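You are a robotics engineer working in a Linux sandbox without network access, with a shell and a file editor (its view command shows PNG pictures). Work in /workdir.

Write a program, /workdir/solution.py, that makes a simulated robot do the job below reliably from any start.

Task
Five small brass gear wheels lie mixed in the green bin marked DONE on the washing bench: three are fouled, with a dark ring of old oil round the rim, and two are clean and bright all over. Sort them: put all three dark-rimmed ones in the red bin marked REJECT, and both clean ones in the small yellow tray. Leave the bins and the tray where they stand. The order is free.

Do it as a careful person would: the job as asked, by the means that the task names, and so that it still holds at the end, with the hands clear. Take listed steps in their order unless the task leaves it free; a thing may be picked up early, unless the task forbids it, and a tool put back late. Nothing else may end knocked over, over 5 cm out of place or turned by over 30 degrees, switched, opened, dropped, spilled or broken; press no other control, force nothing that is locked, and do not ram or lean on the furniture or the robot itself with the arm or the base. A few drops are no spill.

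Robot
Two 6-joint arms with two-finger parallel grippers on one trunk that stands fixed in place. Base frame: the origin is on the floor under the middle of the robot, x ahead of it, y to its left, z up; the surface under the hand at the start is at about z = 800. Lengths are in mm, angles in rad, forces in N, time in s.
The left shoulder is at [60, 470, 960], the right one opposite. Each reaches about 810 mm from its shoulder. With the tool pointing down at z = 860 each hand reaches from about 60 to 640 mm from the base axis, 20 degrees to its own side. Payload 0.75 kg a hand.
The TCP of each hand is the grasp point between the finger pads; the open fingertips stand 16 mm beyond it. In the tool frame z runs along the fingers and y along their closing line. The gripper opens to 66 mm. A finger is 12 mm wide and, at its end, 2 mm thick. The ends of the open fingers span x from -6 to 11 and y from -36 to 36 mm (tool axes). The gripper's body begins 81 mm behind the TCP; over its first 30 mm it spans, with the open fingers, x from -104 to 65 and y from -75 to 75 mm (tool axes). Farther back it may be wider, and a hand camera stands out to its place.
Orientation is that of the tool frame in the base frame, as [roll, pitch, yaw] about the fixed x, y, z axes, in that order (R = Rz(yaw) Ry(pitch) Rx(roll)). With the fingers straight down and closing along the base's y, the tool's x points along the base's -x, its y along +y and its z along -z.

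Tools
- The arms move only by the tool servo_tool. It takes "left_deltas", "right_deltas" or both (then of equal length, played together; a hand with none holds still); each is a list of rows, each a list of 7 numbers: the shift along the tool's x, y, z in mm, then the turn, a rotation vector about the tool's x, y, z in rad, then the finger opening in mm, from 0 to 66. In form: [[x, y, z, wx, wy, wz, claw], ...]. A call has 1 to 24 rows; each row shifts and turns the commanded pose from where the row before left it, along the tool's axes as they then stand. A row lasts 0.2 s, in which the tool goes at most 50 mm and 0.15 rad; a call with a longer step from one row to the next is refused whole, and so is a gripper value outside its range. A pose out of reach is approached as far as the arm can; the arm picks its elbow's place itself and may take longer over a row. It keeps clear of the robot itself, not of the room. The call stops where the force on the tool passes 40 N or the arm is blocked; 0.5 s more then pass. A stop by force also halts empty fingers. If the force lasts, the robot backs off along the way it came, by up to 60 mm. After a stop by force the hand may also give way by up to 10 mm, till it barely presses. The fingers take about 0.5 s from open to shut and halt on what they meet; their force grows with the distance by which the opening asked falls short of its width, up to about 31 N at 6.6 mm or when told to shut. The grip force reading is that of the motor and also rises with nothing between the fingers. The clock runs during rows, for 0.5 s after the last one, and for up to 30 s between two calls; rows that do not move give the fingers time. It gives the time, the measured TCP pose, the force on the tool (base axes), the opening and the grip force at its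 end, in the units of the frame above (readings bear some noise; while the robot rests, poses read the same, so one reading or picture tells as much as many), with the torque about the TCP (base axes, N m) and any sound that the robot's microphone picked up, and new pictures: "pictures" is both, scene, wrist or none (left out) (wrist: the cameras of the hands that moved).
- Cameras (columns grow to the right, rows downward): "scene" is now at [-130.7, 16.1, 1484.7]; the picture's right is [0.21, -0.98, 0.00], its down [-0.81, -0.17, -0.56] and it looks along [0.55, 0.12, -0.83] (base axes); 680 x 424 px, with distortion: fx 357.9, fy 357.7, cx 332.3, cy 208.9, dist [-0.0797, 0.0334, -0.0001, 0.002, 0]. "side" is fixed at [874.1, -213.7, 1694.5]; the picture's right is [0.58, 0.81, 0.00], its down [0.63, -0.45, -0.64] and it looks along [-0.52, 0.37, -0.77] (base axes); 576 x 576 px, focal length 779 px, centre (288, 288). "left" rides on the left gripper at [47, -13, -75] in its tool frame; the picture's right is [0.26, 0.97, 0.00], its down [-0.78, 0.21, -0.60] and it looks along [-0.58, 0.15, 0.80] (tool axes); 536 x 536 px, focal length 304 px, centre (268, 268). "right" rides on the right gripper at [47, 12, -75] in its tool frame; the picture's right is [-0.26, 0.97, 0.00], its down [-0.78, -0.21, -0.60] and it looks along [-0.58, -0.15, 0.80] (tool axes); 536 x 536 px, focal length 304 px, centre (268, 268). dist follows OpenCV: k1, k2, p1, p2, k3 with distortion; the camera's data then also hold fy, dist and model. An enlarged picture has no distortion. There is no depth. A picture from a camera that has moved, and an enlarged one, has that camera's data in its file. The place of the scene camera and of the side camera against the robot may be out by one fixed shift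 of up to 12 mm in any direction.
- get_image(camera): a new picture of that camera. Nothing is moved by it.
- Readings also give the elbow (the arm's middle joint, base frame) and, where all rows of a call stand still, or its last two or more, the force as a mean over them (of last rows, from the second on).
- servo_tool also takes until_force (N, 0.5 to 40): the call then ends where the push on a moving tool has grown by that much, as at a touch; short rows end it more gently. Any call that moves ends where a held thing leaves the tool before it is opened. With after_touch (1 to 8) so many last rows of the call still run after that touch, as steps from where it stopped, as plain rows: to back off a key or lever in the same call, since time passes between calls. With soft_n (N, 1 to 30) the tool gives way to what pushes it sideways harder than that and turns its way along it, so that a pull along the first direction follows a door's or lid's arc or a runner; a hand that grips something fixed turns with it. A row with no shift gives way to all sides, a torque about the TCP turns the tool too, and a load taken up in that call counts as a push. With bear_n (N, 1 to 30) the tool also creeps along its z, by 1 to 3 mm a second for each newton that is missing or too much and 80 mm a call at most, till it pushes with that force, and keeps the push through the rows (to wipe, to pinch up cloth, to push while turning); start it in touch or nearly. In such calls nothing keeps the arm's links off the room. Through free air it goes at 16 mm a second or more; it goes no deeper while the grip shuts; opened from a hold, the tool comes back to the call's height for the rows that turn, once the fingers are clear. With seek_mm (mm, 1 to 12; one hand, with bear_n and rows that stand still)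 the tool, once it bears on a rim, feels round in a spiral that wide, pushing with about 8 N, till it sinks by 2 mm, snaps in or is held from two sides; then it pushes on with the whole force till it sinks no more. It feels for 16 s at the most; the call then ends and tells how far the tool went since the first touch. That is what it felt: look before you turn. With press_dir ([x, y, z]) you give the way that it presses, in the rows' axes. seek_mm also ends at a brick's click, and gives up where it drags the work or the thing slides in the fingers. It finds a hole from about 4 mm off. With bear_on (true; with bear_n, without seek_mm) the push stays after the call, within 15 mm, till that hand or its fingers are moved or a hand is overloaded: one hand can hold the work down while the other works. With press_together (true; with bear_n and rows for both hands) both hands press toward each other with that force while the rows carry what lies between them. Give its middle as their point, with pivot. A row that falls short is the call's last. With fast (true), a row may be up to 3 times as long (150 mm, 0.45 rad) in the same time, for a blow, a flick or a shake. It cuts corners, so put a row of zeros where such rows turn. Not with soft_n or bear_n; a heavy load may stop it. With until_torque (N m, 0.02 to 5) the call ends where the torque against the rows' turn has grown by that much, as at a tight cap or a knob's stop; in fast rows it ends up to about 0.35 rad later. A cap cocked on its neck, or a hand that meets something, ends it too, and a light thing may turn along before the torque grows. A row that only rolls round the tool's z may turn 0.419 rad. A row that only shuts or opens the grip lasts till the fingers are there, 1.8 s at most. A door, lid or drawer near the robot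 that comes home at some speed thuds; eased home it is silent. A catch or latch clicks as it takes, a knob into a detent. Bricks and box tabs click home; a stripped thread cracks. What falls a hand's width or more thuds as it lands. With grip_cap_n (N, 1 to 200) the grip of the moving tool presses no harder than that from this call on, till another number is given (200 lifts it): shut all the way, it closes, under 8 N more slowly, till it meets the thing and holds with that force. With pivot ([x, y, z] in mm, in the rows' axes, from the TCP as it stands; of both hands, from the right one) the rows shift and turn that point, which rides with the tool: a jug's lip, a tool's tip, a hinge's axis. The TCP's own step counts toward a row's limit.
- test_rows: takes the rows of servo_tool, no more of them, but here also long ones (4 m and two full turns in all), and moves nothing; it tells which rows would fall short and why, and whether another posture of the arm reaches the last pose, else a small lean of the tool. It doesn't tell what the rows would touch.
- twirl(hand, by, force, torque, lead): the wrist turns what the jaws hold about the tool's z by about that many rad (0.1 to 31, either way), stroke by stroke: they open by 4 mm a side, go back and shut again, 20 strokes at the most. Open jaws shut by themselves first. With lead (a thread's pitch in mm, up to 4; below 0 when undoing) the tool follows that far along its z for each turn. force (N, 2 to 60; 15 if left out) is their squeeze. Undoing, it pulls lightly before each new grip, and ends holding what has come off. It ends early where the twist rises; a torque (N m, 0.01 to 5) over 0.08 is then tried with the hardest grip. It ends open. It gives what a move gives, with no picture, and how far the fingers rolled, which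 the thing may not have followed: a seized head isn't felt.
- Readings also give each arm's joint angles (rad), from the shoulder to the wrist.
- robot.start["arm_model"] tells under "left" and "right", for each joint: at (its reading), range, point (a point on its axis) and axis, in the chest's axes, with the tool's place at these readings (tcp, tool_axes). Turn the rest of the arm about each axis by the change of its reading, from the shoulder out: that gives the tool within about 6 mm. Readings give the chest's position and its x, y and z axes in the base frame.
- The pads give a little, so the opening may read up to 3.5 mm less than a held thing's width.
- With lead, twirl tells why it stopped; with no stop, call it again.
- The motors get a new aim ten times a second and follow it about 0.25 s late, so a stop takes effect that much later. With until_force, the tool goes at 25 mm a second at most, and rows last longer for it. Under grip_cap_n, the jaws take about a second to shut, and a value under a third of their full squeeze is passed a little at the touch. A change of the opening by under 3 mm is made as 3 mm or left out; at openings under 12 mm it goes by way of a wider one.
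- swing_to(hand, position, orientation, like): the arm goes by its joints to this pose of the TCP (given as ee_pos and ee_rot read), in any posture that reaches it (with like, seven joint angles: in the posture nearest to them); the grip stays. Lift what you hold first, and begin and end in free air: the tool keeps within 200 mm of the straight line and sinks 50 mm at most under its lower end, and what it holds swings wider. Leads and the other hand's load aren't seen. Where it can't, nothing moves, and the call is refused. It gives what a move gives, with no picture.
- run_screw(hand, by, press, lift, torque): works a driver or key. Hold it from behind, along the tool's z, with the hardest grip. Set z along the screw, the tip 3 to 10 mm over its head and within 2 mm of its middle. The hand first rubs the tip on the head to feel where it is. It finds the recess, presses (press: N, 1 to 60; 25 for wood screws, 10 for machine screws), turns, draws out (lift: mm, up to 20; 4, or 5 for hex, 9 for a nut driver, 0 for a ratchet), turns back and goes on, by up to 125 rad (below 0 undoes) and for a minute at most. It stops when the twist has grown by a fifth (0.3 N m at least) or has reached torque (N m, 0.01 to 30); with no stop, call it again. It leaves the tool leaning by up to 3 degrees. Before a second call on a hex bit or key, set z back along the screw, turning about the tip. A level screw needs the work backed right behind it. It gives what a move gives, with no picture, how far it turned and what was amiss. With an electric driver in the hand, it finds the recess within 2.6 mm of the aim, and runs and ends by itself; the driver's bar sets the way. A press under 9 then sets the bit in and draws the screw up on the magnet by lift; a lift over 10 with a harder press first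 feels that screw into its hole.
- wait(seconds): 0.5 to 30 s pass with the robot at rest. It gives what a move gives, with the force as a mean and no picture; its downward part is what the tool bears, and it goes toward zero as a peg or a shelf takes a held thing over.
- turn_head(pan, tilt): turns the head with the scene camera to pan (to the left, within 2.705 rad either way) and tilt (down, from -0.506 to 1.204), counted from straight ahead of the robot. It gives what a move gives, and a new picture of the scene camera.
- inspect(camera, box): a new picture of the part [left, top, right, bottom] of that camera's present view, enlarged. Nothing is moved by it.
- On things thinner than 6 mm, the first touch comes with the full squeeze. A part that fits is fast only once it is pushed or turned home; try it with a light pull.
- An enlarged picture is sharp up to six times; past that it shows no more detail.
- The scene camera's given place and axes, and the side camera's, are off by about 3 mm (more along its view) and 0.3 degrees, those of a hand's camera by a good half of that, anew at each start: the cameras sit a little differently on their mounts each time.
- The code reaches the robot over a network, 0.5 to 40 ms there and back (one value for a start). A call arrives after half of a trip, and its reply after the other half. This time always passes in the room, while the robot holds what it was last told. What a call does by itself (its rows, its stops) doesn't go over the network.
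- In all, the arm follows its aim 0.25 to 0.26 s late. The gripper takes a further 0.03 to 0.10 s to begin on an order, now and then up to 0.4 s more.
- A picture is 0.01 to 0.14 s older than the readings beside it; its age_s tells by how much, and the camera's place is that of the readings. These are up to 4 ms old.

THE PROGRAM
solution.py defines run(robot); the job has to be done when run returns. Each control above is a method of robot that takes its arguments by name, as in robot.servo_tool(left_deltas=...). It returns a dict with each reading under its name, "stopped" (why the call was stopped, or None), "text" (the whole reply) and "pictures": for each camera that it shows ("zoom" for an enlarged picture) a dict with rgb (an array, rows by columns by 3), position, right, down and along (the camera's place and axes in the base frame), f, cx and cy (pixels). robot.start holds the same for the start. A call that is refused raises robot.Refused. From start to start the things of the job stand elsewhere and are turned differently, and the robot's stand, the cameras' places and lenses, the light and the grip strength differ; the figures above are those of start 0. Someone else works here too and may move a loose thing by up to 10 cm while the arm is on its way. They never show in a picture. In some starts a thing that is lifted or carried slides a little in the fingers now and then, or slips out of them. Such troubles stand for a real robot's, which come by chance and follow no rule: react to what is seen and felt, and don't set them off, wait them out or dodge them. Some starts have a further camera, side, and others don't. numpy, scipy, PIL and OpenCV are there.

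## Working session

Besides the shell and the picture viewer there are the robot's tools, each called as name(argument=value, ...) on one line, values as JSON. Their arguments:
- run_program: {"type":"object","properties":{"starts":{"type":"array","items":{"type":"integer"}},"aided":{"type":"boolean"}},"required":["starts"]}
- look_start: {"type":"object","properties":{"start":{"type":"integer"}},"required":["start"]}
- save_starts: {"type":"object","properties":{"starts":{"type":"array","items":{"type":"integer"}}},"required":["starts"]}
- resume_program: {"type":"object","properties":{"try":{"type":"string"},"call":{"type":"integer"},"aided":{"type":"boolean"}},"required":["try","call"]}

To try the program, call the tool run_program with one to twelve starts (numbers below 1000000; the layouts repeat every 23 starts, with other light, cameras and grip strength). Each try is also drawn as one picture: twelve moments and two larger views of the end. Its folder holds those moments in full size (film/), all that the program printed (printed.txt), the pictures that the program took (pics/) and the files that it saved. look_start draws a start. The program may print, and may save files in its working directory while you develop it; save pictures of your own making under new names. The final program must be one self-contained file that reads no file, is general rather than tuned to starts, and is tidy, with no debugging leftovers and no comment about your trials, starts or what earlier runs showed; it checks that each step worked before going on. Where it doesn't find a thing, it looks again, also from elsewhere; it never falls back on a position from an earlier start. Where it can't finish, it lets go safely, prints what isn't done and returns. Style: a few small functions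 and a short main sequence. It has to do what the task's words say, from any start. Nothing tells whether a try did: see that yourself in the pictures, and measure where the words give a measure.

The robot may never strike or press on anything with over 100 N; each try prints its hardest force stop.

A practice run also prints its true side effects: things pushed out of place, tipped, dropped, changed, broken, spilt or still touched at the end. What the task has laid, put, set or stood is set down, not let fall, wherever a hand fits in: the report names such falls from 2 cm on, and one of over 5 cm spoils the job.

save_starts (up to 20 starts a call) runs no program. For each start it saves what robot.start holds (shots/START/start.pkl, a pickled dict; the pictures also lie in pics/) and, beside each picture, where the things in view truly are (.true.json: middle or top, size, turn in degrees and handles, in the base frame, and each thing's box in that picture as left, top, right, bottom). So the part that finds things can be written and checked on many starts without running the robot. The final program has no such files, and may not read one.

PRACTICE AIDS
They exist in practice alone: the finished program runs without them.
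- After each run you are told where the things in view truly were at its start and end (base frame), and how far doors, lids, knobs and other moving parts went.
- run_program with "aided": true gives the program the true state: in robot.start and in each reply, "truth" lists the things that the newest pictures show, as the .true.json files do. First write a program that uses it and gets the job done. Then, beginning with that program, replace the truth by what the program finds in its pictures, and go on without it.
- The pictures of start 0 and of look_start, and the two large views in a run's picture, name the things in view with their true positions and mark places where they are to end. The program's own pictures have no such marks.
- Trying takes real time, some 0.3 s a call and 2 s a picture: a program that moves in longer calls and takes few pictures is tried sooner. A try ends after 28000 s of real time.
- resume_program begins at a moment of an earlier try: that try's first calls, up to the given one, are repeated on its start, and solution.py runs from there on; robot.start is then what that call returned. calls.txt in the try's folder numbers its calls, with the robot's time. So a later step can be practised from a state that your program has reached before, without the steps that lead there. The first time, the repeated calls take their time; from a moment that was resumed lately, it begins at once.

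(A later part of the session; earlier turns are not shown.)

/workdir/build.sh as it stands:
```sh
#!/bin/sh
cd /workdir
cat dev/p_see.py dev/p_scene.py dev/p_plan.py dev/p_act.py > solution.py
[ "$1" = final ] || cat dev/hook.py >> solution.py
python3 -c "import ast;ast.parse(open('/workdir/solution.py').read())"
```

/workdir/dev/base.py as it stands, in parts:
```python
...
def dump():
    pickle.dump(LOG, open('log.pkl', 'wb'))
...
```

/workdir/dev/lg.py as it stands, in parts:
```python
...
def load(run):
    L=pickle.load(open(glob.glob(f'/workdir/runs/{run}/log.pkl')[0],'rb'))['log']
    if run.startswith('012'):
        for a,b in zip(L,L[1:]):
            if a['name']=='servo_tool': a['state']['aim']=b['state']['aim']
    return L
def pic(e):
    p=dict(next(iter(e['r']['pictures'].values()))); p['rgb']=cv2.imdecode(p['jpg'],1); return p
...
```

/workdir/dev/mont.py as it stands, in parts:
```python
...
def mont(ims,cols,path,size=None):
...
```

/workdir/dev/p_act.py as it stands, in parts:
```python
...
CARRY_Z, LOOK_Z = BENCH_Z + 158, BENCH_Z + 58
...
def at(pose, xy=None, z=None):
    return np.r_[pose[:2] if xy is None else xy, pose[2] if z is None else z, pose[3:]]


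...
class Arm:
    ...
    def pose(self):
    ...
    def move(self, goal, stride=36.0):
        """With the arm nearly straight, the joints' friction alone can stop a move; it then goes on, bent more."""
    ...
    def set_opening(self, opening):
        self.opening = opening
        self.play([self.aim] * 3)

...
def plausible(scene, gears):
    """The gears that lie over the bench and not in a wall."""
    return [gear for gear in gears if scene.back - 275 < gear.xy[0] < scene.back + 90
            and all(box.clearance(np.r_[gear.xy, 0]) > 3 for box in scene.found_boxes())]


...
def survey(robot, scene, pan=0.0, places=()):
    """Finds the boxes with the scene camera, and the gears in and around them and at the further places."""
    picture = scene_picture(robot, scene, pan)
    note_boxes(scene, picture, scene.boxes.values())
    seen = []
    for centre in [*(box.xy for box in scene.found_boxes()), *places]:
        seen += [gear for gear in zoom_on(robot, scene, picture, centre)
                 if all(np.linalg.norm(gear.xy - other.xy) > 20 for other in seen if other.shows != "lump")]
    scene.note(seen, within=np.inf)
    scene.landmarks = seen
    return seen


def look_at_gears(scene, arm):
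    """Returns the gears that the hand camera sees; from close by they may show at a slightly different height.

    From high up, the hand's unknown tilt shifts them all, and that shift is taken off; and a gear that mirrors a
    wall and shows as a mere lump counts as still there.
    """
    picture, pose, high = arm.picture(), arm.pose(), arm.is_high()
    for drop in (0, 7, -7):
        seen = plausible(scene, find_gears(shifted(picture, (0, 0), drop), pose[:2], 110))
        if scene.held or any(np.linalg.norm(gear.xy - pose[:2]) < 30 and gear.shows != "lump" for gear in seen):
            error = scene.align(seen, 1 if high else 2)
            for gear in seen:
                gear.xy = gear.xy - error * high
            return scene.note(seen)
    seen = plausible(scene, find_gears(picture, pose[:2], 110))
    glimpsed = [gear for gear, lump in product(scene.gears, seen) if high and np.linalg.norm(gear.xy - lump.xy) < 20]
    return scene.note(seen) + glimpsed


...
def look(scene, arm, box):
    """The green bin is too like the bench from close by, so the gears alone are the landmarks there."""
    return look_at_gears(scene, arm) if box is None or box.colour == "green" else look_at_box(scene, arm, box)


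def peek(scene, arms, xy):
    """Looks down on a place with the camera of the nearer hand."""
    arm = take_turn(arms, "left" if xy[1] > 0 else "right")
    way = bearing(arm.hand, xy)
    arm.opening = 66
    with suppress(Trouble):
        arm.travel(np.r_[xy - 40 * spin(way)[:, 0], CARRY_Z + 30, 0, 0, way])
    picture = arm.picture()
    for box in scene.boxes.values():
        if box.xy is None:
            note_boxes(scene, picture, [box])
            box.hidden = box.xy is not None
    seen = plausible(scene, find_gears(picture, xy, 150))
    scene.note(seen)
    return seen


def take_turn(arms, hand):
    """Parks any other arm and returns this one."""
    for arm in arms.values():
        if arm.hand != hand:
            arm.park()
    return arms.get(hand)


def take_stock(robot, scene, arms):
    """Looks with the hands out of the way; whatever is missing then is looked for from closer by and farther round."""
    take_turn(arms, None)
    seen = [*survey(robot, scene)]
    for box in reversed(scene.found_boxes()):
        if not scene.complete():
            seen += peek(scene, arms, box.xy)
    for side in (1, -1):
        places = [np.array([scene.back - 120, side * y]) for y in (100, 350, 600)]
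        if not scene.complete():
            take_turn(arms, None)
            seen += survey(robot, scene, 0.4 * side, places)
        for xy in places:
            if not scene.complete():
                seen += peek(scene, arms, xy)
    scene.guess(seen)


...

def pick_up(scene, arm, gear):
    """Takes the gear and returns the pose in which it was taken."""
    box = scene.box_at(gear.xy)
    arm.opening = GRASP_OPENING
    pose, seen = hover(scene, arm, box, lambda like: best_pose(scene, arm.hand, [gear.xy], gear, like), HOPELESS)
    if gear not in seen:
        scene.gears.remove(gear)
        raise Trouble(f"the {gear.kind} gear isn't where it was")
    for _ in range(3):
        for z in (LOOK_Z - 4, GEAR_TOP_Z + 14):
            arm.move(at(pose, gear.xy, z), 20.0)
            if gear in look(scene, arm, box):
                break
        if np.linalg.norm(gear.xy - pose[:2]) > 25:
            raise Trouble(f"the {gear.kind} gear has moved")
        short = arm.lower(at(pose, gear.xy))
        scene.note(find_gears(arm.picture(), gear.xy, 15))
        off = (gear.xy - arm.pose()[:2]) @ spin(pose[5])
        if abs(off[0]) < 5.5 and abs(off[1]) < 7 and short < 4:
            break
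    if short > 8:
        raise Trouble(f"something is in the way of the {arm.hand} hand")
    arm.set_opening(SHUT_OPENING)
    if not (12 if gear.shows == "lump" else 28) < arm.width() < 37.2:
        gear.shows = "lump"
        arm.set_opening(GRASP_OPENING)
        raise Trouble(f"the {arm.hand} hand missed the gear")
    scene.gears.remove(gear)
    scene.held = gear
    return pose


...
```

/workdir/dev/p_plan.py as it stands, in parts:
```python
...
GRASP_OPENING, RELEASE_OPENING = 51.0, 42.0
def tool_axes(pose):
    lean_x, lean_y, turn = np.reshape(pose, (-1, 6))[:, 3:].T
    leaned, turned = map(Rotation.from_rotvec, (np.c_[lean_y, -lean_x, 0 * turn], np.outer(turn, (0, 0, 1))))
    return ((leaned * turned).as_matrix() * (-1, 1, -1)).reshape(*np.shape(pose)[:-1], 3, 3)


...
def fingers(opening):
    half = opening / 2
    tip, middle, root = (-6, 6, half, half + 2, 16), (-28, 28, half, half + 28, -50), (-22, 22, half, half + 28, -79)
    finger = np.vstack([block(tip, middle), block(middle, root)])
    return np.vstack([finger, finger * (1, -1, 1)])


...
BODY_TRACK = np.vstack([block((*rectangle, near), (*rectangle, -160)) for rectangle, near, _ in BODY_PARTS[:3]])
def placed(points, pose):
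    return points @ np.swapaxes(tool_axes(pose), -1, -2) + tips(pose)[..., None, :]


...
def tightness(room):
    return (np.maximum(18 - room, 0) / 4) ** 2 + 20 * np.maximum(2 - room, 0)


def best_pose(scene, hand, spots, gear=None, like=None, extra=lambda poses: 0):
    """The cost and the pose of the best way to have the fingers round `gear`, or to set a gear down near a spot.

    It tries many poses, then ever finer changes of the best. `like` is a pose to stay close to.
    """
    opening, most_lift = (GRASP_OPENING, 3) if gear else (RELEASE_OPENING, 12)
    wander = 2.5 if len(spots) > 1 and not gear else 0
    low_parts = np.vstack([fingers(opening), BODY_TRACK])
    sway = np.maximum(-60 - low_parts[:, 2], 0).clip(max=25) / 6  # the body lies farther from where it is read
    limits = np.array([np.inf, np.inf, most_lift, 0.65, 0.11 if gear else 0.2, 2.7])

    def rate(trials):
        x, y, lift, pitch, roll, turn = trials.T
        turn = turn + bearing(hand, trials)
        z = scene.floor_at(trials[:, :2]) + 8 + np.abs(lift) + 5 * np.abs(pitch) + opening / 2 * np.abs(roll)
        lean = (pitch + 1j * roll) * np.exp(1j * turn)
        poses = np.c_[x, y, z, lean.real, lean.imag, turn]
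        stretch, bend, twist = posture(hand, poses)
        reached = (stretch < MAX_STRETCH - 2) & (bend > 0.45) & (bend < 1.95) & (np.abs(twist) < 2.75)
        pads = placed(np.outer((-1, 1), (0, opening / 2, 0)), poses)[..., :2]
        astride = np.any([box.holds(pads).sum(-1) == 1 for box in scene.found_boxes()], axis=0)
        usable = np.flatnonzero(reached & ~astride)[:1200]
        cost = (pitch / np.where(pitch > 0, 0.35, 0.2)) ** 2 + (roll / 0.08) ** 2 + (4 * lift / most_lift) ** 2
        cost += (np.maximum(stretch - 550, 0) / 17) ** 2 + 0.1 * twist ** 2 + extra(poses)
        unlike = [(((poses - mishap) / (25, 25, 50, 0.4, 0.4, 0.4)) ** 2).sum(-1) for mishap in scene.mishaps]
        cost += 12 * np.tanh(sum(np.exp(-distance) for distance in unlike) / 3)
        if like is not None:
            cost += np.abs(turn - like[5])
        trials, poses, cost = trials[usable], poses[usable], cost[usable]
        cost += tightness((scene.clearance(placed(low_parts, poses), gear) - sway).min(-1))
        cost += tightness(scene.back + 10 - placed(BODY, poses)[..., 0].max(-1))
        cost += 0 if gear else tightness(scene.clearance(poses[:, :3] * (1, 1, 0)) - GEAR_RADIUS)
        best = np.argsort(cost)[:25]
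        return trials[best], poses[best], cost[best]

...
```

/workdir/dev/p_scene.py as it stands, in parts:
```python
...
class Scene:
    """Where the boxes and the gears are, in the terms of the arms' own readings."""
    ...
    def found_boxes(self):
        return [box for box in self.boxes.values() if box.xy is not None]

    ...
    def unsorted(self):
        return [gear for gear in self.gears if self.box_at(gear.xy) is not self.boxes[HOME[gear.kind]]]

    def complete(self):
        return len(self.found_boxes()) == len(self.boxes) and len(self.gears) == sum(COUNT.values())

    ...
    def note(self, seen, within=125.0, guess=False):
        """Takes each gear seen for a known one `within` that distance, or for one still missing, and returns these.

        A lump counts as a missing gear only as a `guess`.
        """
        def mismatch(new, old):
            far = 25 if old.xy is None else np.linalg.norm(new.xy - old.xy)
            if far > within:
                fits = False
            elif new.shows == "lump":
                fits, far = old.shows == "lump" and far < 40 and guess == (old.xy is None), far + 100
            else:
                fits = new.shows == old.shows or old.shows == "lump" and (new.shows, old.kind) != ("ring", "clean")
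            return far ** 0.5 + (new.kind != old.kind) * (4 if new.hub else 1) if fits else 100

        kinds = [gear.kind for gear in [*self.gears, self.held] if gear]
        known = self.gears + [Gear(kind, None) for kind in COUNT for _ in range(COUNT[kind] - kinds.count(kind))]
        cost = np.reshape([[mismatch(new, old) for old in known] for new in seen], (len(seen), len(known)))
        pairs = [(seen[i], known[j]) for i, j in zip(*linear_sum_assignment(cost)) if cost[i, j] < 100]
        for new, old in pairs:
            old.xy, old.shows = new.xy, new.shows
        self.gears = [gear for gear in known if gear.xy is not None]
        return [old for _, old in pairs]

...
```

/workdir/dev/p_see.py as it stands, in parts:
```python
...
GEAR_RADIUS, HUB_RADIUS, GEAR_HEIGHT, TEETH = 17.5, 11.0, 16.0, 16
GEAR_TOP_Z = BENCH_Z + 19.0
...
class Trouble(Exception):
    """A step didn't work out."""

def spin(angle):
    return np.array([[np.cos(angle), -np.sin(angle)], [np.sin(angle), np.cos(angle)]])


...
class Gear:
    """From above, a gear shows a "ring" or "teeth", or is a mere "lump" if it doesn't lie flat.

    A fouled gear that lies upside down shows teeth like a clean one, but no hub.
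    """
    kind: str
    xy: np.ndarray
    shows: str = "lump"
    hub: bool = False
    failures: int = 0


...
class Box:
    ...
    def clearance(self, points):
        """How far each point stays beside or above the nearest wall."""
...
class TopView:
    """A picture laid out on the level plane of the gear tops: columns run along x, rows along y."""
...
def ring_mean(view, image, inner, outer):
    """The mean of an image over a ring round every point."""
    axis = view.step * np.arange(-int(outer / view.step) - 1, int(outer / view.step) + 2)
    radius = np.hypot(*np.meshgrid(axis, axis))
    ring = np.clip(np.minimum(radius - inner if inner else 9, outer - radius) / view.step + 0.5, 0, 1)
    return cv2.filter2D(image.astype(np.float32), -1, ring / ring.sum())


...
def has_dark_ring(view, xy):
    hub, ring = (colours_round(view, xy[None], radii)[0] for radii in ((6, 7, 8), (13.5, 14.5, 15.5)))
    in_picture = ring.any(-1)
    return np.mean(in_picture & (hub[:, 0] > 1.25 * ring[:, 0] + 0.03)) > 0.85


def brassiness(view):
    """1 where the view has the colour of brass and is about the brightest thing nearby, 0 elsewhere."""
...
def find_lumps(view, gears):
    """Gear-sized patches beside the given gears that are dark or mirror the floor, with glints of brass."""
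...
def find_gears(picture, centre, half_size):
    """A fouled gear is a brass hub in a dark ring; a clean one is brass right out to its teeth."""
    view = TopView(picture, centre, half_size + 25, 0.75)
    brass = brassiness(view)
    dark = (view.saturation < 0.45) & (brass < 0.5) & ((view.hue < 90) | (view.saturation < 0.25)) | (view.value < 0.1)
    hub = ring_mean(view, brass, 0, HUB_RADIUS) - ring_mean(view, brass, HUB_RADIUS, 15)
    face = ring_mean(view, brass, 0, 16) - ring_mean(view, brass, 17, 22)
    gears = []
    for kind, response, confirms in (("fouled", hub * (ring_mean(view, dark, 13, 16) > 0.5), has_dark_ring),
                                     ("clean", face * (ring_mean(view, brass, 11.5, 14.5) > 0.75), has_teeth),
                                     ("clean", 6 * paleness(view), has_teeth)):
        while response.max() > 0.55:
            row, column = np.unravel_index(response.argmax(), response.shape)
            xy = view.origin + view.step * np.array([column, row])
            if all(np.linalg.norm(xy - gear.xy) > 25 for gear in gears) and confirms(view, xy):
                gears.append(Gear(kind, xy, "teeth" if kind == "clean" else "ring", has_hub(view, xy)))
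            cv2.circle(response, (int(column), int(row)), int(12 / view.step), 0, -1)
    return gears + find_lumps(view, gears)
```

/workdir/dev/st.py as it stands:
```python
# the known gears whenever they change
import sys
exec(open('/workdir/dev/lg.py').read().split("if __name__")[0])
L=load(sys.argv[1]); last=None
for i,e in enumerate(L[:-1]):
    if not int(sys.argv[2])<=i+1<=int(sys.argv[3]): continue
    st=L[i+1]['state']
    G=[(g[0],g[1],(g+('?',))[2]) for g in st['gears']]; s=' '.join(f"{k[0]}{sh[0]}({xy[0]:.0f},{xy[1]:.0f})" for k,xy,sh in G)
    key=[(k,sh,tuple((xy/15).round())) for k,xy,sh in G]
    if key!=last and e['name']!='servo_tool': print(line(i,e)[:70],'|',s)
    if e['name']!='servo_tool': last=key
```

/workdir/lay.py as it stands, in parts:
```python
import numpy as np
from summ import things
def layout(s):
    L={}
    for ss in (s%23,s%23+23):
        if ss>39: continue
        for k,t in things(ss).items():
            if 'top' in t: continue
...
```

```bash
cd /workdir && python3 dev/st.py 017_start109 55 421 | cut -c1-170; cat dev/show.py; cat dev/crop.py
```

```text
59 get_image put_down/look/look_at_box/picture | fr(492,-257) fr(442,-223) fr(393,-187) ct(388,-245) ct(525,-415)
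61 get_image pick_up/hover/look/look_at_gears/picture | fr(491,-257) fr(438,-227) fr(392,-191) ct(388,-245) ct(524,-415)
63 get_image pick_up/look/look_at_gears/picture | fr(491,-257) fr(444,-234) fr(360,-157) ct(388,-245) ct(524,-415)
69 inspect take_stock/survey/zoom_on | fr(491,-254) fr(441,-224) fr(360,-157) ct(392,-252) ct(524,-415)
71 get_image pick_up/hover/look/look_at_gears/picture | fr(488,-256) fr(443,-222) fr(359,-156) ct(390,-248) ct(523,-414)
77 get_image pick_up/look/look_at_gears/picture | fr(495,-258) fr(452,-224) fr(362,-157) ct(398,-249) ct(526,-415)
86 get_image put_down/hover/scene_picture | fr(495,-258) fr(362,-157) ct(398,-249) ct(526,-415)
97 get_image put_down/look/look_at_box/picture | fr(495,-258) fr(362,-157) ct(398,-249) ct(526,-415) fr(397,39)
99 get_image pick_up/hover/look/look_at_gears/picture | fr(492,-256) fr(361,-156) ct(394,-247) ct(526,-414) fr(397,40)
101 get_image pick_up/look/look_at_gears/picture | fr(498,-254) fr(362,-156) ct(395,-248) ct(526,-414) fr(398,39)
110 get_image pick_up/picture | fr(504,-257) fr(363,-157) ct(396,-248) ct(527,-415) fr(399,39)
115 get_image put_down/hover/scene_picture | fr(363,-157) ct(396,-248) ct(527,-415) fr(398,44)
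118 get_image put_down/look/look_at_box/picture | fr(363,-157) ct(396,-248) ct(527,-415) fr(409,26)
126 get_image put_down/look/look_at_box/picture | fr(363,-157) ct(396,-248) ct(527,-415) fr(397,43) fr(416,-9)
131 get_image pick_up/look/look_at_gears/picture | fr(363,-156) ct(400,-251) ct(528,-414) fr(397,44) fr(416,-9)
135 get_image pick_up/look/look_at_gears/picture | fr(364,-156) ct(402,-252) ct(528,-414) fr(398,44) fr(417,-9)
141 get_image take_stock/survey/scene_picture | fr(363,-159) ct(402,-254) ct(528,-414) fr(389,50) fr(413,-0)
155 get_image put_down/hover/scene_picture | fr(363,-159) ct(529,-414) fr(392,43) fr(415,-5)
156 get_image put_down/hover/look/look_at_box/picture | fr(363,-159) ct(512,-424) fr(392,43) fr(415,-5)
159 get_image put_down/look/look_at_box/picture | fr(363,-159) ct(518,-433) fr(392,43) fr(415,-5)
165 get_image put_down/look/look_at_box/picture | fr(363,-159) ct(515,-426) fr(392,43) fr(415,-5) ct(503,-462)
168 get_image pick_up/hover/look/look_at_gears/picture | ct(515,-426) fr(392,43) fr(415,-5) ct(503,-462)
175 get_image take_stock/peek/picture | ct(507,-419) fr(392,43) fr(414,-5) ct(495,-455)
178 get_image take_stock/peek/picture | ct(507,-419) fr(414,43) fr(437,-5) ct(495,-455)
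181 get_image take_stock/peek/picture | ct(507,-419) fr(414,43) fr(437,-5) ct(495,-455) fr(346,-138)
184 get_image pick_up/hover/look/look_at_gears/picture | ct(507,-419) fr(414,43) fr(437,-5) ct(495,-455)
189 inspect take_stock/survey/zoom_on | ct(507,-419) fr(392,43) fr(415,-5) ct(495,-455)
194 get_image take_stock/peek/picture | ct(507,-420) fr(414,43) fr(438,-5) ct(495,-455)
197 get_image take_stock/peek/picture | ct(507,-420) fr(414,43) fr(438,-5) ct(495,-455) fr(346,-138)
199 get_image pick_up/hover/look/look_at_gears/picture | ct(507,-420) fr(414,43) fr(438,-5) ct(495,-455) fr(343,-161)
229 inspect take_stock/survey/zoom_on | ct(507,-420) fr(392,43) fr(415,-5) ct(495,-455) fr(340,-164)
231 get_image pick_up/hover/look/look_at_gears/picture | ct(507,-420) fr(392,43) fr(415,-5) ct(495,-455) fr(336,-150)
238 get_image pick_up/hover/look/look_at_gears/picture | ct(507,-420) fr(392,43) fr(415,-5) ct(495,-455) fr(362,-186)
245 get_image pick_up/hover/look/look_at_gears/picture | ct(507,-420) fr(392,43) fr(414,-5) ct(495,-455)
255 get_image take_stock/peek/picture | ct(507,-420) fr(413,43) fr(437,-5) ct(495,-455)
258 get_image take_stock/peek/picture | ct(507,-420) fr(413,43) fr(437,-5) ct(495,-455) fr(337,-150)
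260 get_image pick_up/hover/look/look_at_gears/picture | ct(507,-420) fr(413,43) fr(437,-5) ct(495,-455) fr(330,-172)
274 get_image take_stock/survey/scene_picture | ct(507,-420) fr(412,43) fr(436,-5) ct(495,-455) fl(336,-172)
277 inspect take_stock/survey/zoom_on | ct(507,-420) fr(392,43) fr(414,-5) ct(495,-455) fl(336,-172)
280 get_image pick_up/hover/look/look_at_gears/picture | ct(507,-420) fr(392,43) fr(414,-5) ct(495,-455) fr(342,-187)
283 get_image pick_up/look/look_at_gears/picture | ct(507,-420) fr(392,43) fr(414,-5) ct(495,-455) fr(350,-166)
290 get_image take_stock/survey/scene_picture | ct(507,-420) fr(393,43) fr(415,-5) ct(495,-455) fr(351,-152)
295 get_image pick_up/hover/look/look_at_gears/picture | ct(507,-420) fr(392,43) fr(415,-5) ct(495,-455) fr(340,-139)
302 get_image pick_up/hover/look/look_at_gears/picture | ct(507,-421) fr(393,42) fr(414,-6) ct(495,-456) fr(332,-149)
314 get_image take_stock/survey/scene_picture | ct(507,-421) fr(393,42) fr(415,-6) ct(495,-456) fl(332,-149)
320 get_image pick_up/hover/look/look_at_gears/picture | ct(507,-421) fr(392,42) fr(415,-6) ct(495,-456) fr(347,-194)
322 get_image pick_up/hover/look/look_at_gears/picture | ct(507,-421) fr(392,42) fr(415,-6) ct(495,-456) fr(342,-151)
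325 get_image pick_up/hover/look/look_at_gears/picture | ct(507,-421) fr(392,42) fr(415,-6) ct(495,-456)
335 get_image take_stock/peek/picture | ct(507,-420) fr(414,44) fr(438,-5) ct(494,-455)
338 get_image take_stock/peek/picture | ct(507,-420) fr(414,44) fr(438,-5) ct(494,-455) fr(341,-143)
340 get_image pick_up/hover/look/look_at_gears/picture | ct(507,-420) fr(414,44) fr(438,-5) ct(494,-455) fr(335,-171)
343 get_image pick_up/look/look_at_gears/picture | ct(507,-420) fr(414,44) fr(438,-5) ct(494,-455) fr(353,-158)
351 get_image take_stock/survey/scene_picture | ct(507,-420) fr(414,45) fr(438,-4) ct(494,-455) fr(351,-155)
354 inspect take_stock/survey/zoom_on | ct(507,-420) fr(392,42) fr(415,-6) ct(494,-455) fr(351,-155)
356 get_image pick_up/hover/look/look_at_gears/picture | ct(507,-420) fr(392,42) fr(415,-6) ct(494,-455) fr(342,-135)
363 get_image pick_up/hover/look/look_at_gears/picture | ct(507,-421) fr(392,41) fr(415,-7) ct(494,-455) fr(333,-147)
366 get_image pick_up/look/look_at_gears/picture | ct(507,-421) fr(392,41) fr(415,-7) ct(494,-455) fr(357,-184)
375 get_image pick_up/hover/look/look_at_gears/picture | ct(507,-421) fr(393,41) fr(415,-7) ct(494,-455) fr(343,-149)
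377 get_image pick_up/hover/look/look_at_gears/picture | ct(507,-421) fr(393,41) fr(415,-7) ct(494,-455)
387 get_image take_stock/peek/picture | ct(507,-420) fr(414,43) fr(437,-5) ct(494,-455)
390 get_image take_stock/peek/picture | ct(507,-420) fr(414,43) fr(437,-5) ct(494,-455) fr(341,-139)
392 get_image pick_up/hover/look/look_at_gears/picture | ct(507,-420) fr(414,43) fr(437,-5) ct(494,-455) fr(342,-165)
395 get_image pick_up/look/look_at_gears/picture | ct(507,-420) fr(414,43) fr(437,-5) ct(494,-455) fr(349,-155)
404 get_image put_down/hover/scene_picture | ct(507,-420) fr(414,43) fr(437,-5) ct(494,-455)
405 get_image put_down/hover/look/look_at_box/picture | ct(507,-420) fr(391,37) fr(429,-11) ct(494,-455)
408 get_image put_down/look/look_at_box/picture | ct(507,-420) fr(401,35) fr(434,-15) ct(494,-455)
416 get_image put_down/look/look_at_box/picture | ct(507,-420) fr(383,33) fr(423,-21) ct(494,-455) fr(386,81)
418 get_image take_stock/survey/scene_picture | ct(507,-420) fr(381,39) fr(427,-11) ct(494,-455) fr(380,87)
import sys
exec(open('/workdir/dev/lg.py').read().split("if __name__")[0])
L=load(sys.argv[1]); ims=[]
for a in sys.argv[3:]:
    i=int(a)-1
    while not L[i]['r']['pictures']: i+=1
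    im=pic(L[i])['rgb']; k=int(sys.argv[2])/im.shape[0]; im=cv2.resize(im,None,fx=k,fy=k,interpolation=cv2.INTER_AREA)
    cv2.putText(im,str(i+1),(3,16),0,0.6,(255,0,255),2); ims.append(im)
mont(ims,max(1,1500//max(i.shape[1] for i in ims)),'/workdir/pics/a.png')
# crops round the aimed-at gear: run:call ...
import sys
exec(open('/workdir/dev/lg.py').read().split("if __name__")[0])
ims=[]
for a in sys.argv[1:]:
    run,call=a.split(':'); L=load(run.replace('_','_start')); i=int(call)-1
    e=L[i]; p=pic(e); h=e['args']['camera']; aim=e['state']['aim'][h]
    u,v=project(p,np.r_[aim[:2],GEAR_TOP_Z]).astype(int); r=int(304*70/np.linalg.norm(np.r_[aim[:2],GEAR_TOP_Z]-p['position']))
    im=cv2.copyMakeBorder(p['rgb'],400,400,400,400,0)[v+400-r:v+400+r,u+400-r:u+400+r]
    im=cv2.resize(im,(300,300),interpolation=cv2.INTER_CUBIC); cv2.putText(im,a,(3,16),0,0.6,(255,0,255),2); ims.append(im)
    print(a,np.degrees(aim[3:]).round(),aim[:3].round(),[(g.kind,g.shows,(g.xy-aim[:2]).round()) for g in find_gears(p,aim[:2],40)])
mont(ims,4,'/workdir/pics/a.png')
```

```bash
cd /workdir && python3 dev/crop.py 017_109:168 017_109:184 017_109:245 017_109:325 017_109:377 017_109:238 017_109:320 017_109:260 2>&1 | cut -c1-200
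```

```text
017_109:168 [-24.  29. 126.] [ 363. -159.  958.] []
017_109:184 [ 19. -29. -55.] [ 346. -138.  958.] [('fouled', 'lump', array([ 16., -42.]))]
017_109:245 [-26.  22. 141.] [ 354. -186.  958.] []
017_109:325 [31.  9.  9.] [ 342. -151.  958.] []
017_109:377 [37.  8.  8.] [ 343. -149.  958.] []
017_109:238 [ 30. -22. -39.] [ 336. -150.  958.] [('fouled', 'ring', array([ 26., -36.]))]
017_109:320 [ 37.   4. 188.] [ 332. -149.  958.] [('fouled', 'ring', array([ 14., -46.]))]
017_109:260 [ -7. -14.  41.] [ 337. -150.  958.] [('fouled', 'ring', array([ -6., -22.]))]
```

View /workdir/pics/a.png

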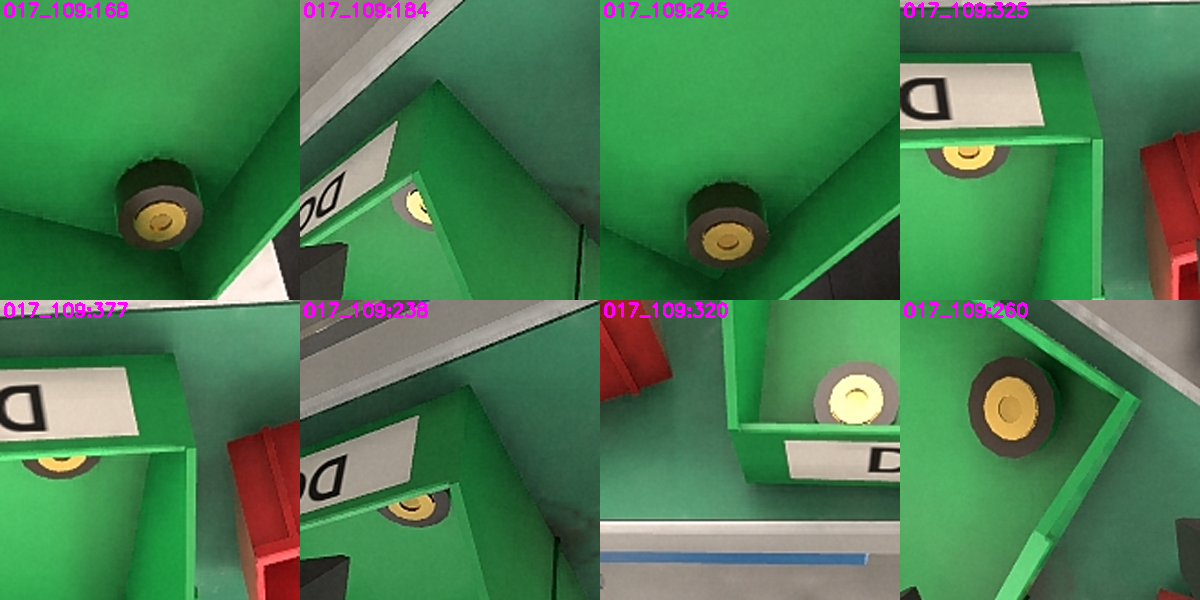

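```bash
cd /workdir && cat > /tmp/t.py <<'EOF'
exec(open('/workdir/dev/lg.py').read().split("if __name__")[0])
L=load('017_start109'); ims=[]
for c in (168,245):
    e=L[c-1]; p=pic(e); h=e['args']['camera']; aim=e['state']['aim'][h]
    print(c,p['position'],[(g.kind,g.shows,g.xy.round()) for g in find_gears(p,aim[:2],110)], e['state']['boxes']['green'])
    view=TopView(p,aim[:2],70,0.75); brass=brassiness(view)
    dark = (view.saturation < 0.45) & (brass < 0.5) & ((view.hue < 90) | (view.saturation < 0.25)) | (view.value < 0.1)
    hub = ring_mean(view, brass, 0, HUB_RADIUS) - ring_mean(view, brass, HUB_RADIUS, 15)
    r,cn=np.unravel_index(hub.argmax(),hub.shape); xy=view.origin+view.step*np.array([cn,r])
    print(hub.max(),xy,ring_mean(view,dark,13,16)[r,cn],has_dark_ring(view,xy))
    ims+=[cv2.resize((x*255).astype(np.uint8),(300,300)) for x in (view.rgb,np.dstack([brass,dark,0*dark]))]
mont(ims,4,'/workdir/pics/a.png')
EOF
python3 /tmp/t.py
```

```text
168 [ 470.8 -316.2  999.8] [] (np.float64(450.4359000995173), np.float64(-222.67869300733503), np.float64(4.713790204786393))
0.5283823 [ 341.7 -120.8] 0.5325717 False
245 [ 479.8 -312.  1004.1] [] (np.float64(446.4755784061697), np.float64(-225.33979901846226), np.float64(4.713790204786393))
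0.5317136 [ 327.9 -132.6] 0.4997426 False
```

View /workdir/pics/a.png

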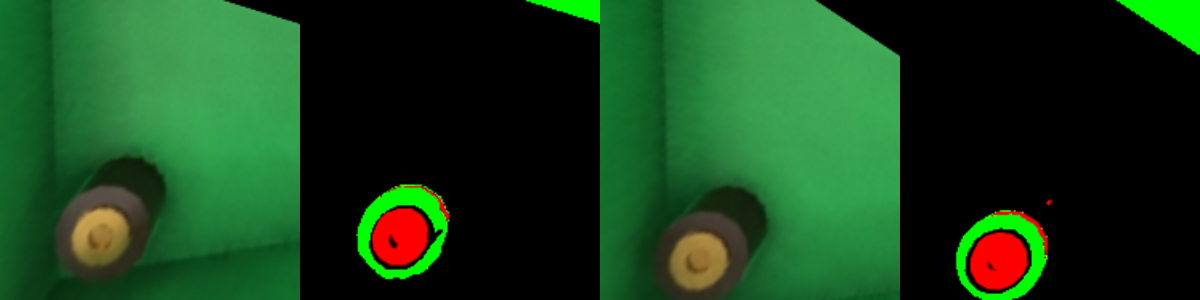

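```bash
cd /workdir && python3 dev/lg.py 017_start109 197 420 | grep -E "pick_up/look|pick_up/picture" | cut -c1-60 | awk '{printf "%s ", $1}'; echo; python3 dev/crop.py 017_109:202 017_109:262 017_109:264 017_109:269 017_109:305 017_109:307 017_109:283 017_109:343 2>&1 | cut -c1-200
```

```text
202 204 208 210 212 215 217 219 223 263 265 269 283 305 307 309 343 366 395 400 
017_109:202 [-28.  21. 154.] [ 343. -161.  854.] []
Traceback (most recent call last):
  File "/workdir/dev/crop.py", line 7, in <module>
    e=L[i]; p=pic(e); h=e['args']['camera']; aim=e['state']['aim'][h]
              ~~~^^^
  File "<string>", line 13, in pic
StopIteration
```

```bash
cd /workdir && python3 dev/crop.py 017_109:202 017_109:204 017_109:263 017_109:265 017_109:305 017_109:307 017_109:283 017_109:343 2>&1 | cut -c1-200
```

```text
017_109:202 [-28.  21. 154.] [ 343. -161.  854.] []
017_109:204 [-28.  21. 154.] [ 343. -161.  833.] []
017_109:263 [37.  0. -0.] [ 330. -172.  854.] []
017_109:265 [37.  0. -0.] [ 330. -172.  833.] []
017_109:305 [37.  6.  7.] [ 332. -149.  854.] []
017_109:307 [37.  6.  7.] [ 332. -149.  833.] []
017_109:283 [-17.   6. 181.] [ 342. -187.  854.] [('fouled', 'ring', array([ 8., 21.]))]
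017_109:343 [-19.   4.  -2.] [ 335. -171.  854.] [('fouled', 'ring', array([18., 13.]))]
```

View /workdir/pics/a.png

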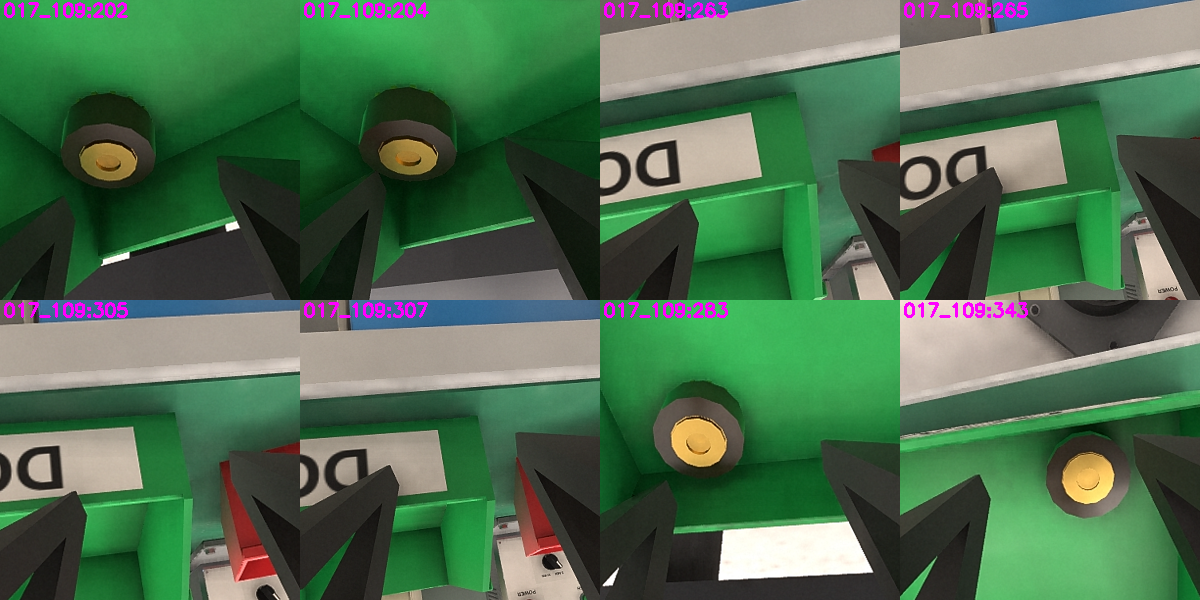

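```bash
cd /workdir && cat > dev/t_view.py <<'EOF'
# is the target seen at hover / at low, against the slant of the view and the room of the line of sight
import sys
exec(open('/workdir/dev/lg.py').read().split("if __name__")[0])
OUT=[]
runs=[r.split('/')[-1] for a in sys.argv[2:] for r in sorted(glob.glob('/workdir/runs/'+a))]
for run in runs:
    L=load(run); true={}
    for i,e in enumerate(L):
        if e['name']!='get_image' or 'pick_up' not in e['where'] and 'hover' not in e['where'] or 'put_down' in e['where'] or 'look' not in e['where']: continue
        h=e['args']['camera']
        if h=='scene' or e['state']['load'][h]: continue
        aim=e['state']['aim'][h]; p=pic(e)
        T=[t for x in L[max(i-1,0):i+1] for t in x['r'].get('truth',[]) if 'pinion' in t['name'] and 'centre' in t]
        if not T: continue
        t=min(T,key=lambda t:np.linalg.norm(np.array(t['centre'][:2])-aim[:2])); xy=np.array(t['centre'][:2])
        if np.linalg.norm(xy-aim[:2])>40 or abs(t['centre'][2]-811)>3: continue
        sc=Scene()
        for k,v in e['state']['boxes'].items():
            if v: sc.boxes[k].xy=np.array(v[:2]); sc.boxes[k].yaw=v[2]
        top=np.r_[aim[:2],GEAR_TOP_Z]; s=p['position']-top
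        slant=np.degrees(np.arccos(s[2]/np.linalg.norm(s))); room=sc.clearance(top+np.linspace(.1,.9,25)[:,None]*s).min()
        got=None
        for drop in (0,7,-7):
            q={**p,'position':p['position']-(0,0,drop)}
            G=[g for g in find_gears(q,aim[:2],50) if g.shows!='lump' and np.linalg.norm(g.xy-xy)<45]
            if G: got=min(np.linalg.norm(g.xy-xy) for g in G); break
        OUT.append((run,i+1,aim[2]>900,slant,room,got))
pickle.dump(OUT,open(sys.argv[1],'wb'))
EOF
(python3 dev/t_view.py /tmp/v1.pkl '014_start6*' '013*' & python3 dev/t_view.py /tmp/v2.pkl '014_start7*' '016*' '017*' '012_start4*'; wait)
python3 - <<'EOF'
import pickle,numpy as np
R=pickle.load(open('/tmp/v1.pkl','rb'))+pickle.load(open('/tmp/v2.pkl','rb'))
for high in (True,False):
    print('high' if high else 'low')
    for a,b in ((0,15),(15,25),(25,35),(35,42),(42,48),(48,54),(54,90)):
        S=[r for r in R if r[2]==high and a<=r[3]<b and r[4]>10]; E=[r[5] for r in S if r[5] is not None]
        if S: print('  slant',a,b,len(S),'seen',len(E),np.percentile(E+[0],[50,90,100]).round())
    for a,b in ((-9,0),(0,5),(5,10),(10,15)):
        S=[r for r in R if r[2]==high and a<=r[4]<b]; E=[r[5] for r in S if r[5] is not None]
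        if S: print('  room',a,b,len(S),'seen',len(E),np.percentile(E+[0],[50,90,100]).round())
EOF
```

```text
high
  slant 0 15 86 seen 86 [11. 16. 21.]
  slant 15 25 64 seen 63 [ 9. 15. 23.]
  slant 25 35 65 seen 65 [11. 17. 23.]
  slant 35 42 12 seen 12 [ 8. 20. 27.]
  slant 42 48 19 seen 13 [11. 21. 23.]
  room -9 0 5 seen 2 [24. 35. 38.]
  room 0 5 3 seen 2 [20. 23. 24.]
  room 5 10 6 seen 6 [ 8. 24. 25.]
  room 10 15 2 seen 2 [ 5. 17. 21.]
low
  slant 0 15 18 seen 18 [4. 8. 9.]
  slant 15 25 72 seen 72 [ 6.  9. 12.]
  slant 25 35 61 seen 60 [ 6. 11. 14.]
  slant 35 42 68 seen 61 [ 5. 12. 14.]
  slant 42 48 17 seen 14 [ 6.  9. 11.]
  slant 48 54 9 seen 8 [ 4.  7. 11.]
  slant 54 90 15 seen 4 [ 2.  9. 13.]
  room -9 0 5 seen 1 [1. 2. 3.]
  room 0 5 5 seen 5 [ 4. 19. 32.]
  room 5 10 3 seen 3 [2. 3. 4.]
  room 10 15 4 seen 4 [1. 6. 8.]
```

```bash
cd /workdir && cat dev/t_plan.py; cp dev/p_plan.py /tmp/p_plan_old.py; time python3 dev/t_plan.py s $(seq 0 22) > /tmp/plan_old.txt; cat /tmp/plan_old.txt | cut -c1-200
```

```text
import sys,time; sys.path[:0]=['/workdir/dev','/workdir']
exec(open('dev/p_see.py').read()+open('dev/p_scene.py').read()+open('dev/p_plan.py').read())
from lay import layout
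np.set_printoptions(precision=0,suppress=True)
def mk(s):
    L=layout(s); sc=Scene()
    for k,b in zip('GRY',sc.boxes.values()): sc.put_box(b,np.array([*L[k][:2],np.radians(L[k][2])]))
    sc.gears=[Gear('fouled' if k=='o' else 'clean',np.array([x,y])) for k,x,y in L['gears']]
    return sc,L
def desc(sc,L,hand,p,op,gear):
    P=placed(np.vstack([fingers(op),BODY]),p); c=sc.clearance(P,gear).min()
    lean=np.degrees(spin(-p[5])@p[3:5])
    return 'z%2.0f p%3.0f r%2.0f y%4.0f c%2.0f b%3.0f'%(p[2]-800,*lean,np.degrees(p[5]),c,sc.back-placed(BODY,p)[:,0].max())
if __name__=='__main__':
  for s in map(int,sys.argv[2:]):
    sc,L=mk(s); out=[]; t=time.time()
    for n in range(12):
        if not sc.unsorted(): break
        hand,gear,box,spots=next_move(sc)
        c1,grasp=best_pose(sc,hand,[gear.xy],gear)
        a=desc(sc,L,hand,grasp,GRASP_OPENING,gear); sc.gears.remove(gear)
        c2,p=best_release(sc,hand,box.world(spots),grasp,None)
        b=desc(sc,L,hand,p,RELEASE_OPENING,None)
        box=sc.box_at(p[:2])
        if sys.argv[1]=='v': print(s,hand[0],gear.kind[0],gear.xy,'%.0f'%c1,a,'->',box.colour[0] if box else 'B',box.local(p[:2]) if box else p[:2],'%.0f'%c2,b)
        out.append('%s%s%s %.0f+%.0f'%(hand[0],gear.kind[0],box.colour[0].upper() if box else 'B',c1,c2))
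        sc.gears.append(Gear(gear.kind,p[:2]))
    print(s,' | '.join(out),'%.0fs'%(time.time()-t))
0 lfR 1+0 | lfR 0+1 | lfR 1+2 | lcB 0+6 | rcY 0+2 | lcB 1+3 | rcY 0+8 32s
1 rcY 1+6 | lfR 10+1 | rfR 1+12 | rfG 2+1 | lfR 8+1 | rcY 1+23 28s
2 lfR 1+0 | lfR 0+1 | lfR 1+1 | lcB 0+6 | rcY 0+20 | lcB 2+3 | rcY 0+34 35s
3 lfR 0+0 | lfR 0+1 | lfR 1+6 | lcB 0+6 | rcY 0+2 | lcB 2+9 | rcY 0+7 25s
4 rcY 1+2 | rfR 0+5 | rfR 0+9 | rcY 1+7 | rfR 1+9 12s
5 lfR 1+0 | lfR 0+1 | lfR 1+2 | lcY 0+15 | lcY 1+21 14s
6 lfR 0+0 | lfR 0+1 | lfR 1+1 | lcY 0+14 | lcB 1+2 | rcY 1+12 16s
7 rcY 1+2 | rcY 1+8 | rfR 0+11 | rfR 0+14 | rfR 1+18 13s
8 lfR 0+1 | lfR 0+1 | lfR 1+1 | lcY 0+11 | lcY 1+21 16s
9 lfR 1+0 | lfR 0+1 | lfR 1+1 | lcY 0+9 | lcY 1+20 15s
10 lfR 4+0 | lfR 5+3 | rcY 4+4 | lfR 8+4 | rcY 10+13 14s
11 lfR 1+1 | lfR 0+1 | lfR 1+2 | rcY 6+4 | lcG 2+0 | rcY 4+17 20s
12 lfR 1+0 | lfR 0+2 | lfR 1+2 | lcY 0+6 | lcY 1+13 12s
13 rcY 1+2 | lfR 10+1 | rcY 4+8 | rfG 1+1 | lfR 9+2 | rfG 9+2 | lfR 9+2 24s
14 lfR 0+1 | lfR 0+1 | lfR 1+2 | lcY 0+4 | lcY 1+13 12s
15 rcY 1+2 | rcY 1+8 | rfR 0+10 | rfR 0+27 | rfR 1+38 21s
16 rfR 0+6 | rcY 1+7 | rfR 0+9 | rfR 1+16 | rcY 1+20 23s
17 rcY 1+4 | rfR 0+9 | rfR 1+15 | rcY 1+21 | rfR 1+19 22s
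18 rcY 1+2 | rcY 2+8 | lfR 29+3 | rfG 1+2 | lfR 20+2 | rfG 4+2 | lfR 20+2 33s
19 rfR 0+1 | rfR 0+3 | rfR 1+5 | rcY 0+8 | rcY 1+28 15s
20 lfR 1+0 | lfR 0+1 | lfR 2+3 | rcY 6+3 | lcG 4+1 | rcY 4+8 17s
21 rcY 1+3 | lfR 8+2 | rcY 1+11 | lfR 12+3 | lfR 14+1 14s
22 lfR 0+0 | lfR 0+1 | lfR 1+2 | lcB 0+4 | rcY 0+29 | lcB 1+2 | rcY 0+69 39s
real	7m53.781s
user	8m51.208s
sys	0m11.187s
```

```bash
cd /workdir && cp -r dev /tmp/dev_before_018 && python3 - <<'EOF'
def sub(path, a, b):
    s=open(path).read(); assert s.count(a)==1,(path,a,s.count(a)); open(path,'w').write(s.replace(a,b))
# --- seeing
sub('dev/p_see.py', """    hub: bool = False
    failures""", """    hub: bool = False
    close: bool = False  # seen from close by
    failures""")
sub('dev/p_see.py', """    return gears + find_lumps(view, gears)
""", """    gears += find_lumps(view, gears)
    for gear in gears:
        gear.close = np.linalg.norm(view.eye - (*gear.xy, GEAR_TOP_Z)) < 160
    return gears
""")
sub('dev/p_see.py', """def spin(angle):""", """def apart(one, other):
    return np.linalg.norm(one.xy - other.xy)


def spin(angle):""")
sub('dev/p_see.py', """np.linalg.norm(xy - gear.xy) > 25 for""", """np.linalg.norm(xy - gear.xy) > 25 for""")
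# --- scene
sub('dev/p_scene.py', """        A lump counts as a missing gear only as a `guess`.
""", """        A lump counts as a missing gear only as a `guess`, and no gear does if a known one like it is due nearby.
        An unsorted gear keeps a place seen from close by, unless a look from afar finds it well away from there.
""")
sub('dev/p_scene.py', """far = 25 if old.xy is None else np.linalg.norm(new.xy - old.xy)""", """far = 25 if old.xy is None else apart(new, old)""")
sub('dev/p_scene.py', """        for new, old in pairs:
            old.xy, old.shows = new.xy, new.shows
""", """        due, unsorted = set(self.gears) - {old for _, old in pairs}, self.unsorted()
        pairs = [(new, old) for new, old in pairs if old in self.gears
                 or not any(gear.shows == new.shows and apart(new, gear) < 70 for gear in due)]
        for new, old in pairs:
            old.shows = new.shows
            if new.close or not (old.close and old in unsorted and apart(new, old) < 40):
                old.xy, old.close = new.xy, new.close
""")
# --- planning
sub('dev/p_plan.py', """def best_pose(scene""", '''def room_for_hand(scene, poses, gear=None):
    """How far the open hand stays from the walls and the gears, as it goes round `gear` or lets one go."""
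    parts = np.vstack([fingers(GRASP_OPENING if gear else RELEASE_OPENING), BODY_TRACK])
    sway = np.maximum(-60 - parts[:, 2], 0).clip(max=25) / 6  # the body lies farther from where it is read
    return (scene.clearance(placed(parts, poses), gear) - sway).min(-1)


def poor_view(scene, poses, gear):
    """The cost of the hand camera seeing the gear at too much of a slant, or behind a wall, on the way down."""
    sight = tool_axes(poses) @ (47, 0, -120)
    slant = np.arctan2(np.linalg.norm(sight[:, :2], axis=1), sight[:, 2])
    line = np.c_[poses[:, :2], np.full(len(poses), GEAR_TOP_Z)] + np.multiply.outer(np.linspace(0.1, 0.9, 12), sight)
    return (np.maximum(slant - 0.8, 0) / 0.04) ** 2 + 5 * np.maximum(10 - scene.clearance(line, gear).min(0), 0)


def best_pose(scene''')
sub('dev/p_plan.py', """    low_parts = np.vstack([fingers(opening), BODY_TRACK])
    sway = np.maximum(-60 - low_parts[:, 2], 0).clip(max=25) / 6  # the body lies farther from where it is read
    limits""", """    limits""")
sub('dev/p_plan.py', """        cost += tightness((scene.clearance(placed(low_parts, poses), gear) - sway).min(-1))
""", """        cost += tightness(room_for_hand(scene, poses, gear))
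""")
sub('dev/p_plan.py', """        cost += 0 if gear else tightness(scene.clearance(poses[:, :3] * (1, 1, 0)) - GEAR_RADIUS)
""", """        if gear:
            cost += poor_view(scene, poses, gear)
        else:
            cost += tightness(scene.clearance(poses[:, :3] * (1, 1, 0)) - GEAR_RADIUS)
""")
# --- acting
sub('dev/p_act.py', """if all(np.linalg.norm(gear.xy - other.xy) > 20 for other""", """if all(apart(gear, other) > 20 for other""")
sub('dev/p_act.py', """if high and np.linalg.norm(gear.xy - lump.xy) < 20]""", """if high and apart(gear, lump) < 20]""")
sub('dev/p_act.py', """    seen = plausible(scene, find_gears(picture, xy, 150))
    scene.note(seen)
""", """    seen = plausible(scene, find_gears(picture, xy, 150))
    scene.note(seen, within=np.inf)
""")
sub('dev/p_act.py', '''    """Looks with the hands out of the way; whatever is missing then is looked for from closer by and farther round."""
    take_turn(arms, None)
    seen = [*survey(robot, scene)]
    for box in reversed(scene.found_boxes()):
        if not scene.complete():
''', '''    """Looks with the hands out of the way; whatever is missing then is looked for from closer by and farther round.

    When all seems done but walls hide some of the gears, it looks into every box from above.
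    """
    take_turn(arms, None)
    seen = [*survey(robot, scene)]
    unconfirmed = not scene.unsorted() and sum(gear.shows != "lump" for gear in seen) < len(scene.gears)
    for box in reversed(scene.found_boxes()):
        if unconfirmed or not scene.complete():
''')
sub('dev/p_act.py', '''def pick_up(scene, arm, gear):''', '''def look_closely(scene, arm, box, pose, gear):
    """Goes down over the gear, a step farther if it doesn't show, and tells whether it does."""
    for z in (LOOK_Z - 4, GEAR_TOP_Z + 14):
        arm.move(at(pose, gear.xy, z), 20.0)
        if gear in look(scene, arm, box):
            return True
    return False


def still_fits(scene, pose, gear):
    """Whether the pose, shifted to where the gear has since been seen, is still good."""
    shift = np.linalg.norm(gear.xy - pose[:2])
    return shift < 12 or shift < 25 and room_for_hand(scene, at(pose, gear.xy), gear) > 0


def pick_up(scene, arm, gear):''')
sub('dev/p_act.py', """    if gear not in seen:
        scene.gears.remove(gear)
        raise Trouble(f"the {gear.kind} gear isn't where it was")
    for _ in range(3):
        for z in (LOOK_Z - 4, GEAR_TOP_Z + 14):
            arm.move(at(pose, gear.xy, z), 20.0)
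            if gear in look(scene, arm, box):
                break
        if np.linalg.norm(gear.xy - pose[:2]) > 25:
""", """    if gear not in seen and not (box and look_closely(scene, arm, box, pose, gear)):
        scene.gears.remove(gear)
        raise Trouble(f"the {gear.kind} gear isn't where it was")
    for _ in range(3):
        look_closely(scene, arm, box, pose, gear)
        if not still_fits(scene, pose, gear):
""")
sub('dev/p_act.py', """        gear.shows = "lump"
        arm.set_opening(GRASP""", """        gear.shows, gear.close = "lump", False
        arm.set_opening(GRASP""")
EOF
./build.sh; awk 'length>120' solution.py | head -3; time python3 dev/t_plan.py s 1 10 13 18 21 | cut -c1-200
```

```text
            if name == 'servo_tool' and st: st['aim'][next(n for n in k if n.endswith('_deltas'))[:-7]] = _sys._getframe(1).f_locals['poses'][-1].copy()
            e['pictures'] = {n: {**{a: b for a, b in p.items() if a != 'rgb'}, 'jpg': cv2.imencode('.png', np.asarray(p['rgb']))[1]} for n, p in r.get('pictures', {}).items()}
    return dict(aim={a.hand: a.aim.copy() for a in _ARMS[-2:]}, load={a.hand: sc.held is not None for a in _ARMS[-2:]}, gears=[(g.kind, g.xy.copy(), g.shows) for g in sc.gears], boxes={n: (None if b.xy is None else (*b.xy, b.yaw)) for n, b in sc.boxes.items()}, offset=sc.offset.copy(), back=sc.back)
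1 rcY 1+6 | rfR 0+12 | rfG 1+0 | lfR 7+1 | rfG 2+0 | lfR 7+2 | rcY 1+24 59s
10 lfR 4+0 | rcY 4+4 | lfR 6+2 | lfR 18+3 | lcG 25+4 | rcY 3+8 34s
13 rcY 1+2 | lfR 10+1 | rcY 4+8 | rfG 1+1 | lfR 9+2 | rfG 14+2 | lfR 9+2 41s
18 rcY 1+2 | rcY 2+8 | rfG 0+1 | lfR 24+1 | rfG 1+2 | lfR 24+2 | rfG 6+2 | lfR 24+3 65s
21 rcY 1+4 | lfR 9+0 | rfG 1+0 | lfR 5+1 | rcY 0+15 | rfG 1+1 | lfR 5+2 55s
real	4m14.361s
user	4m28.099s
sys	0m6.475s
```

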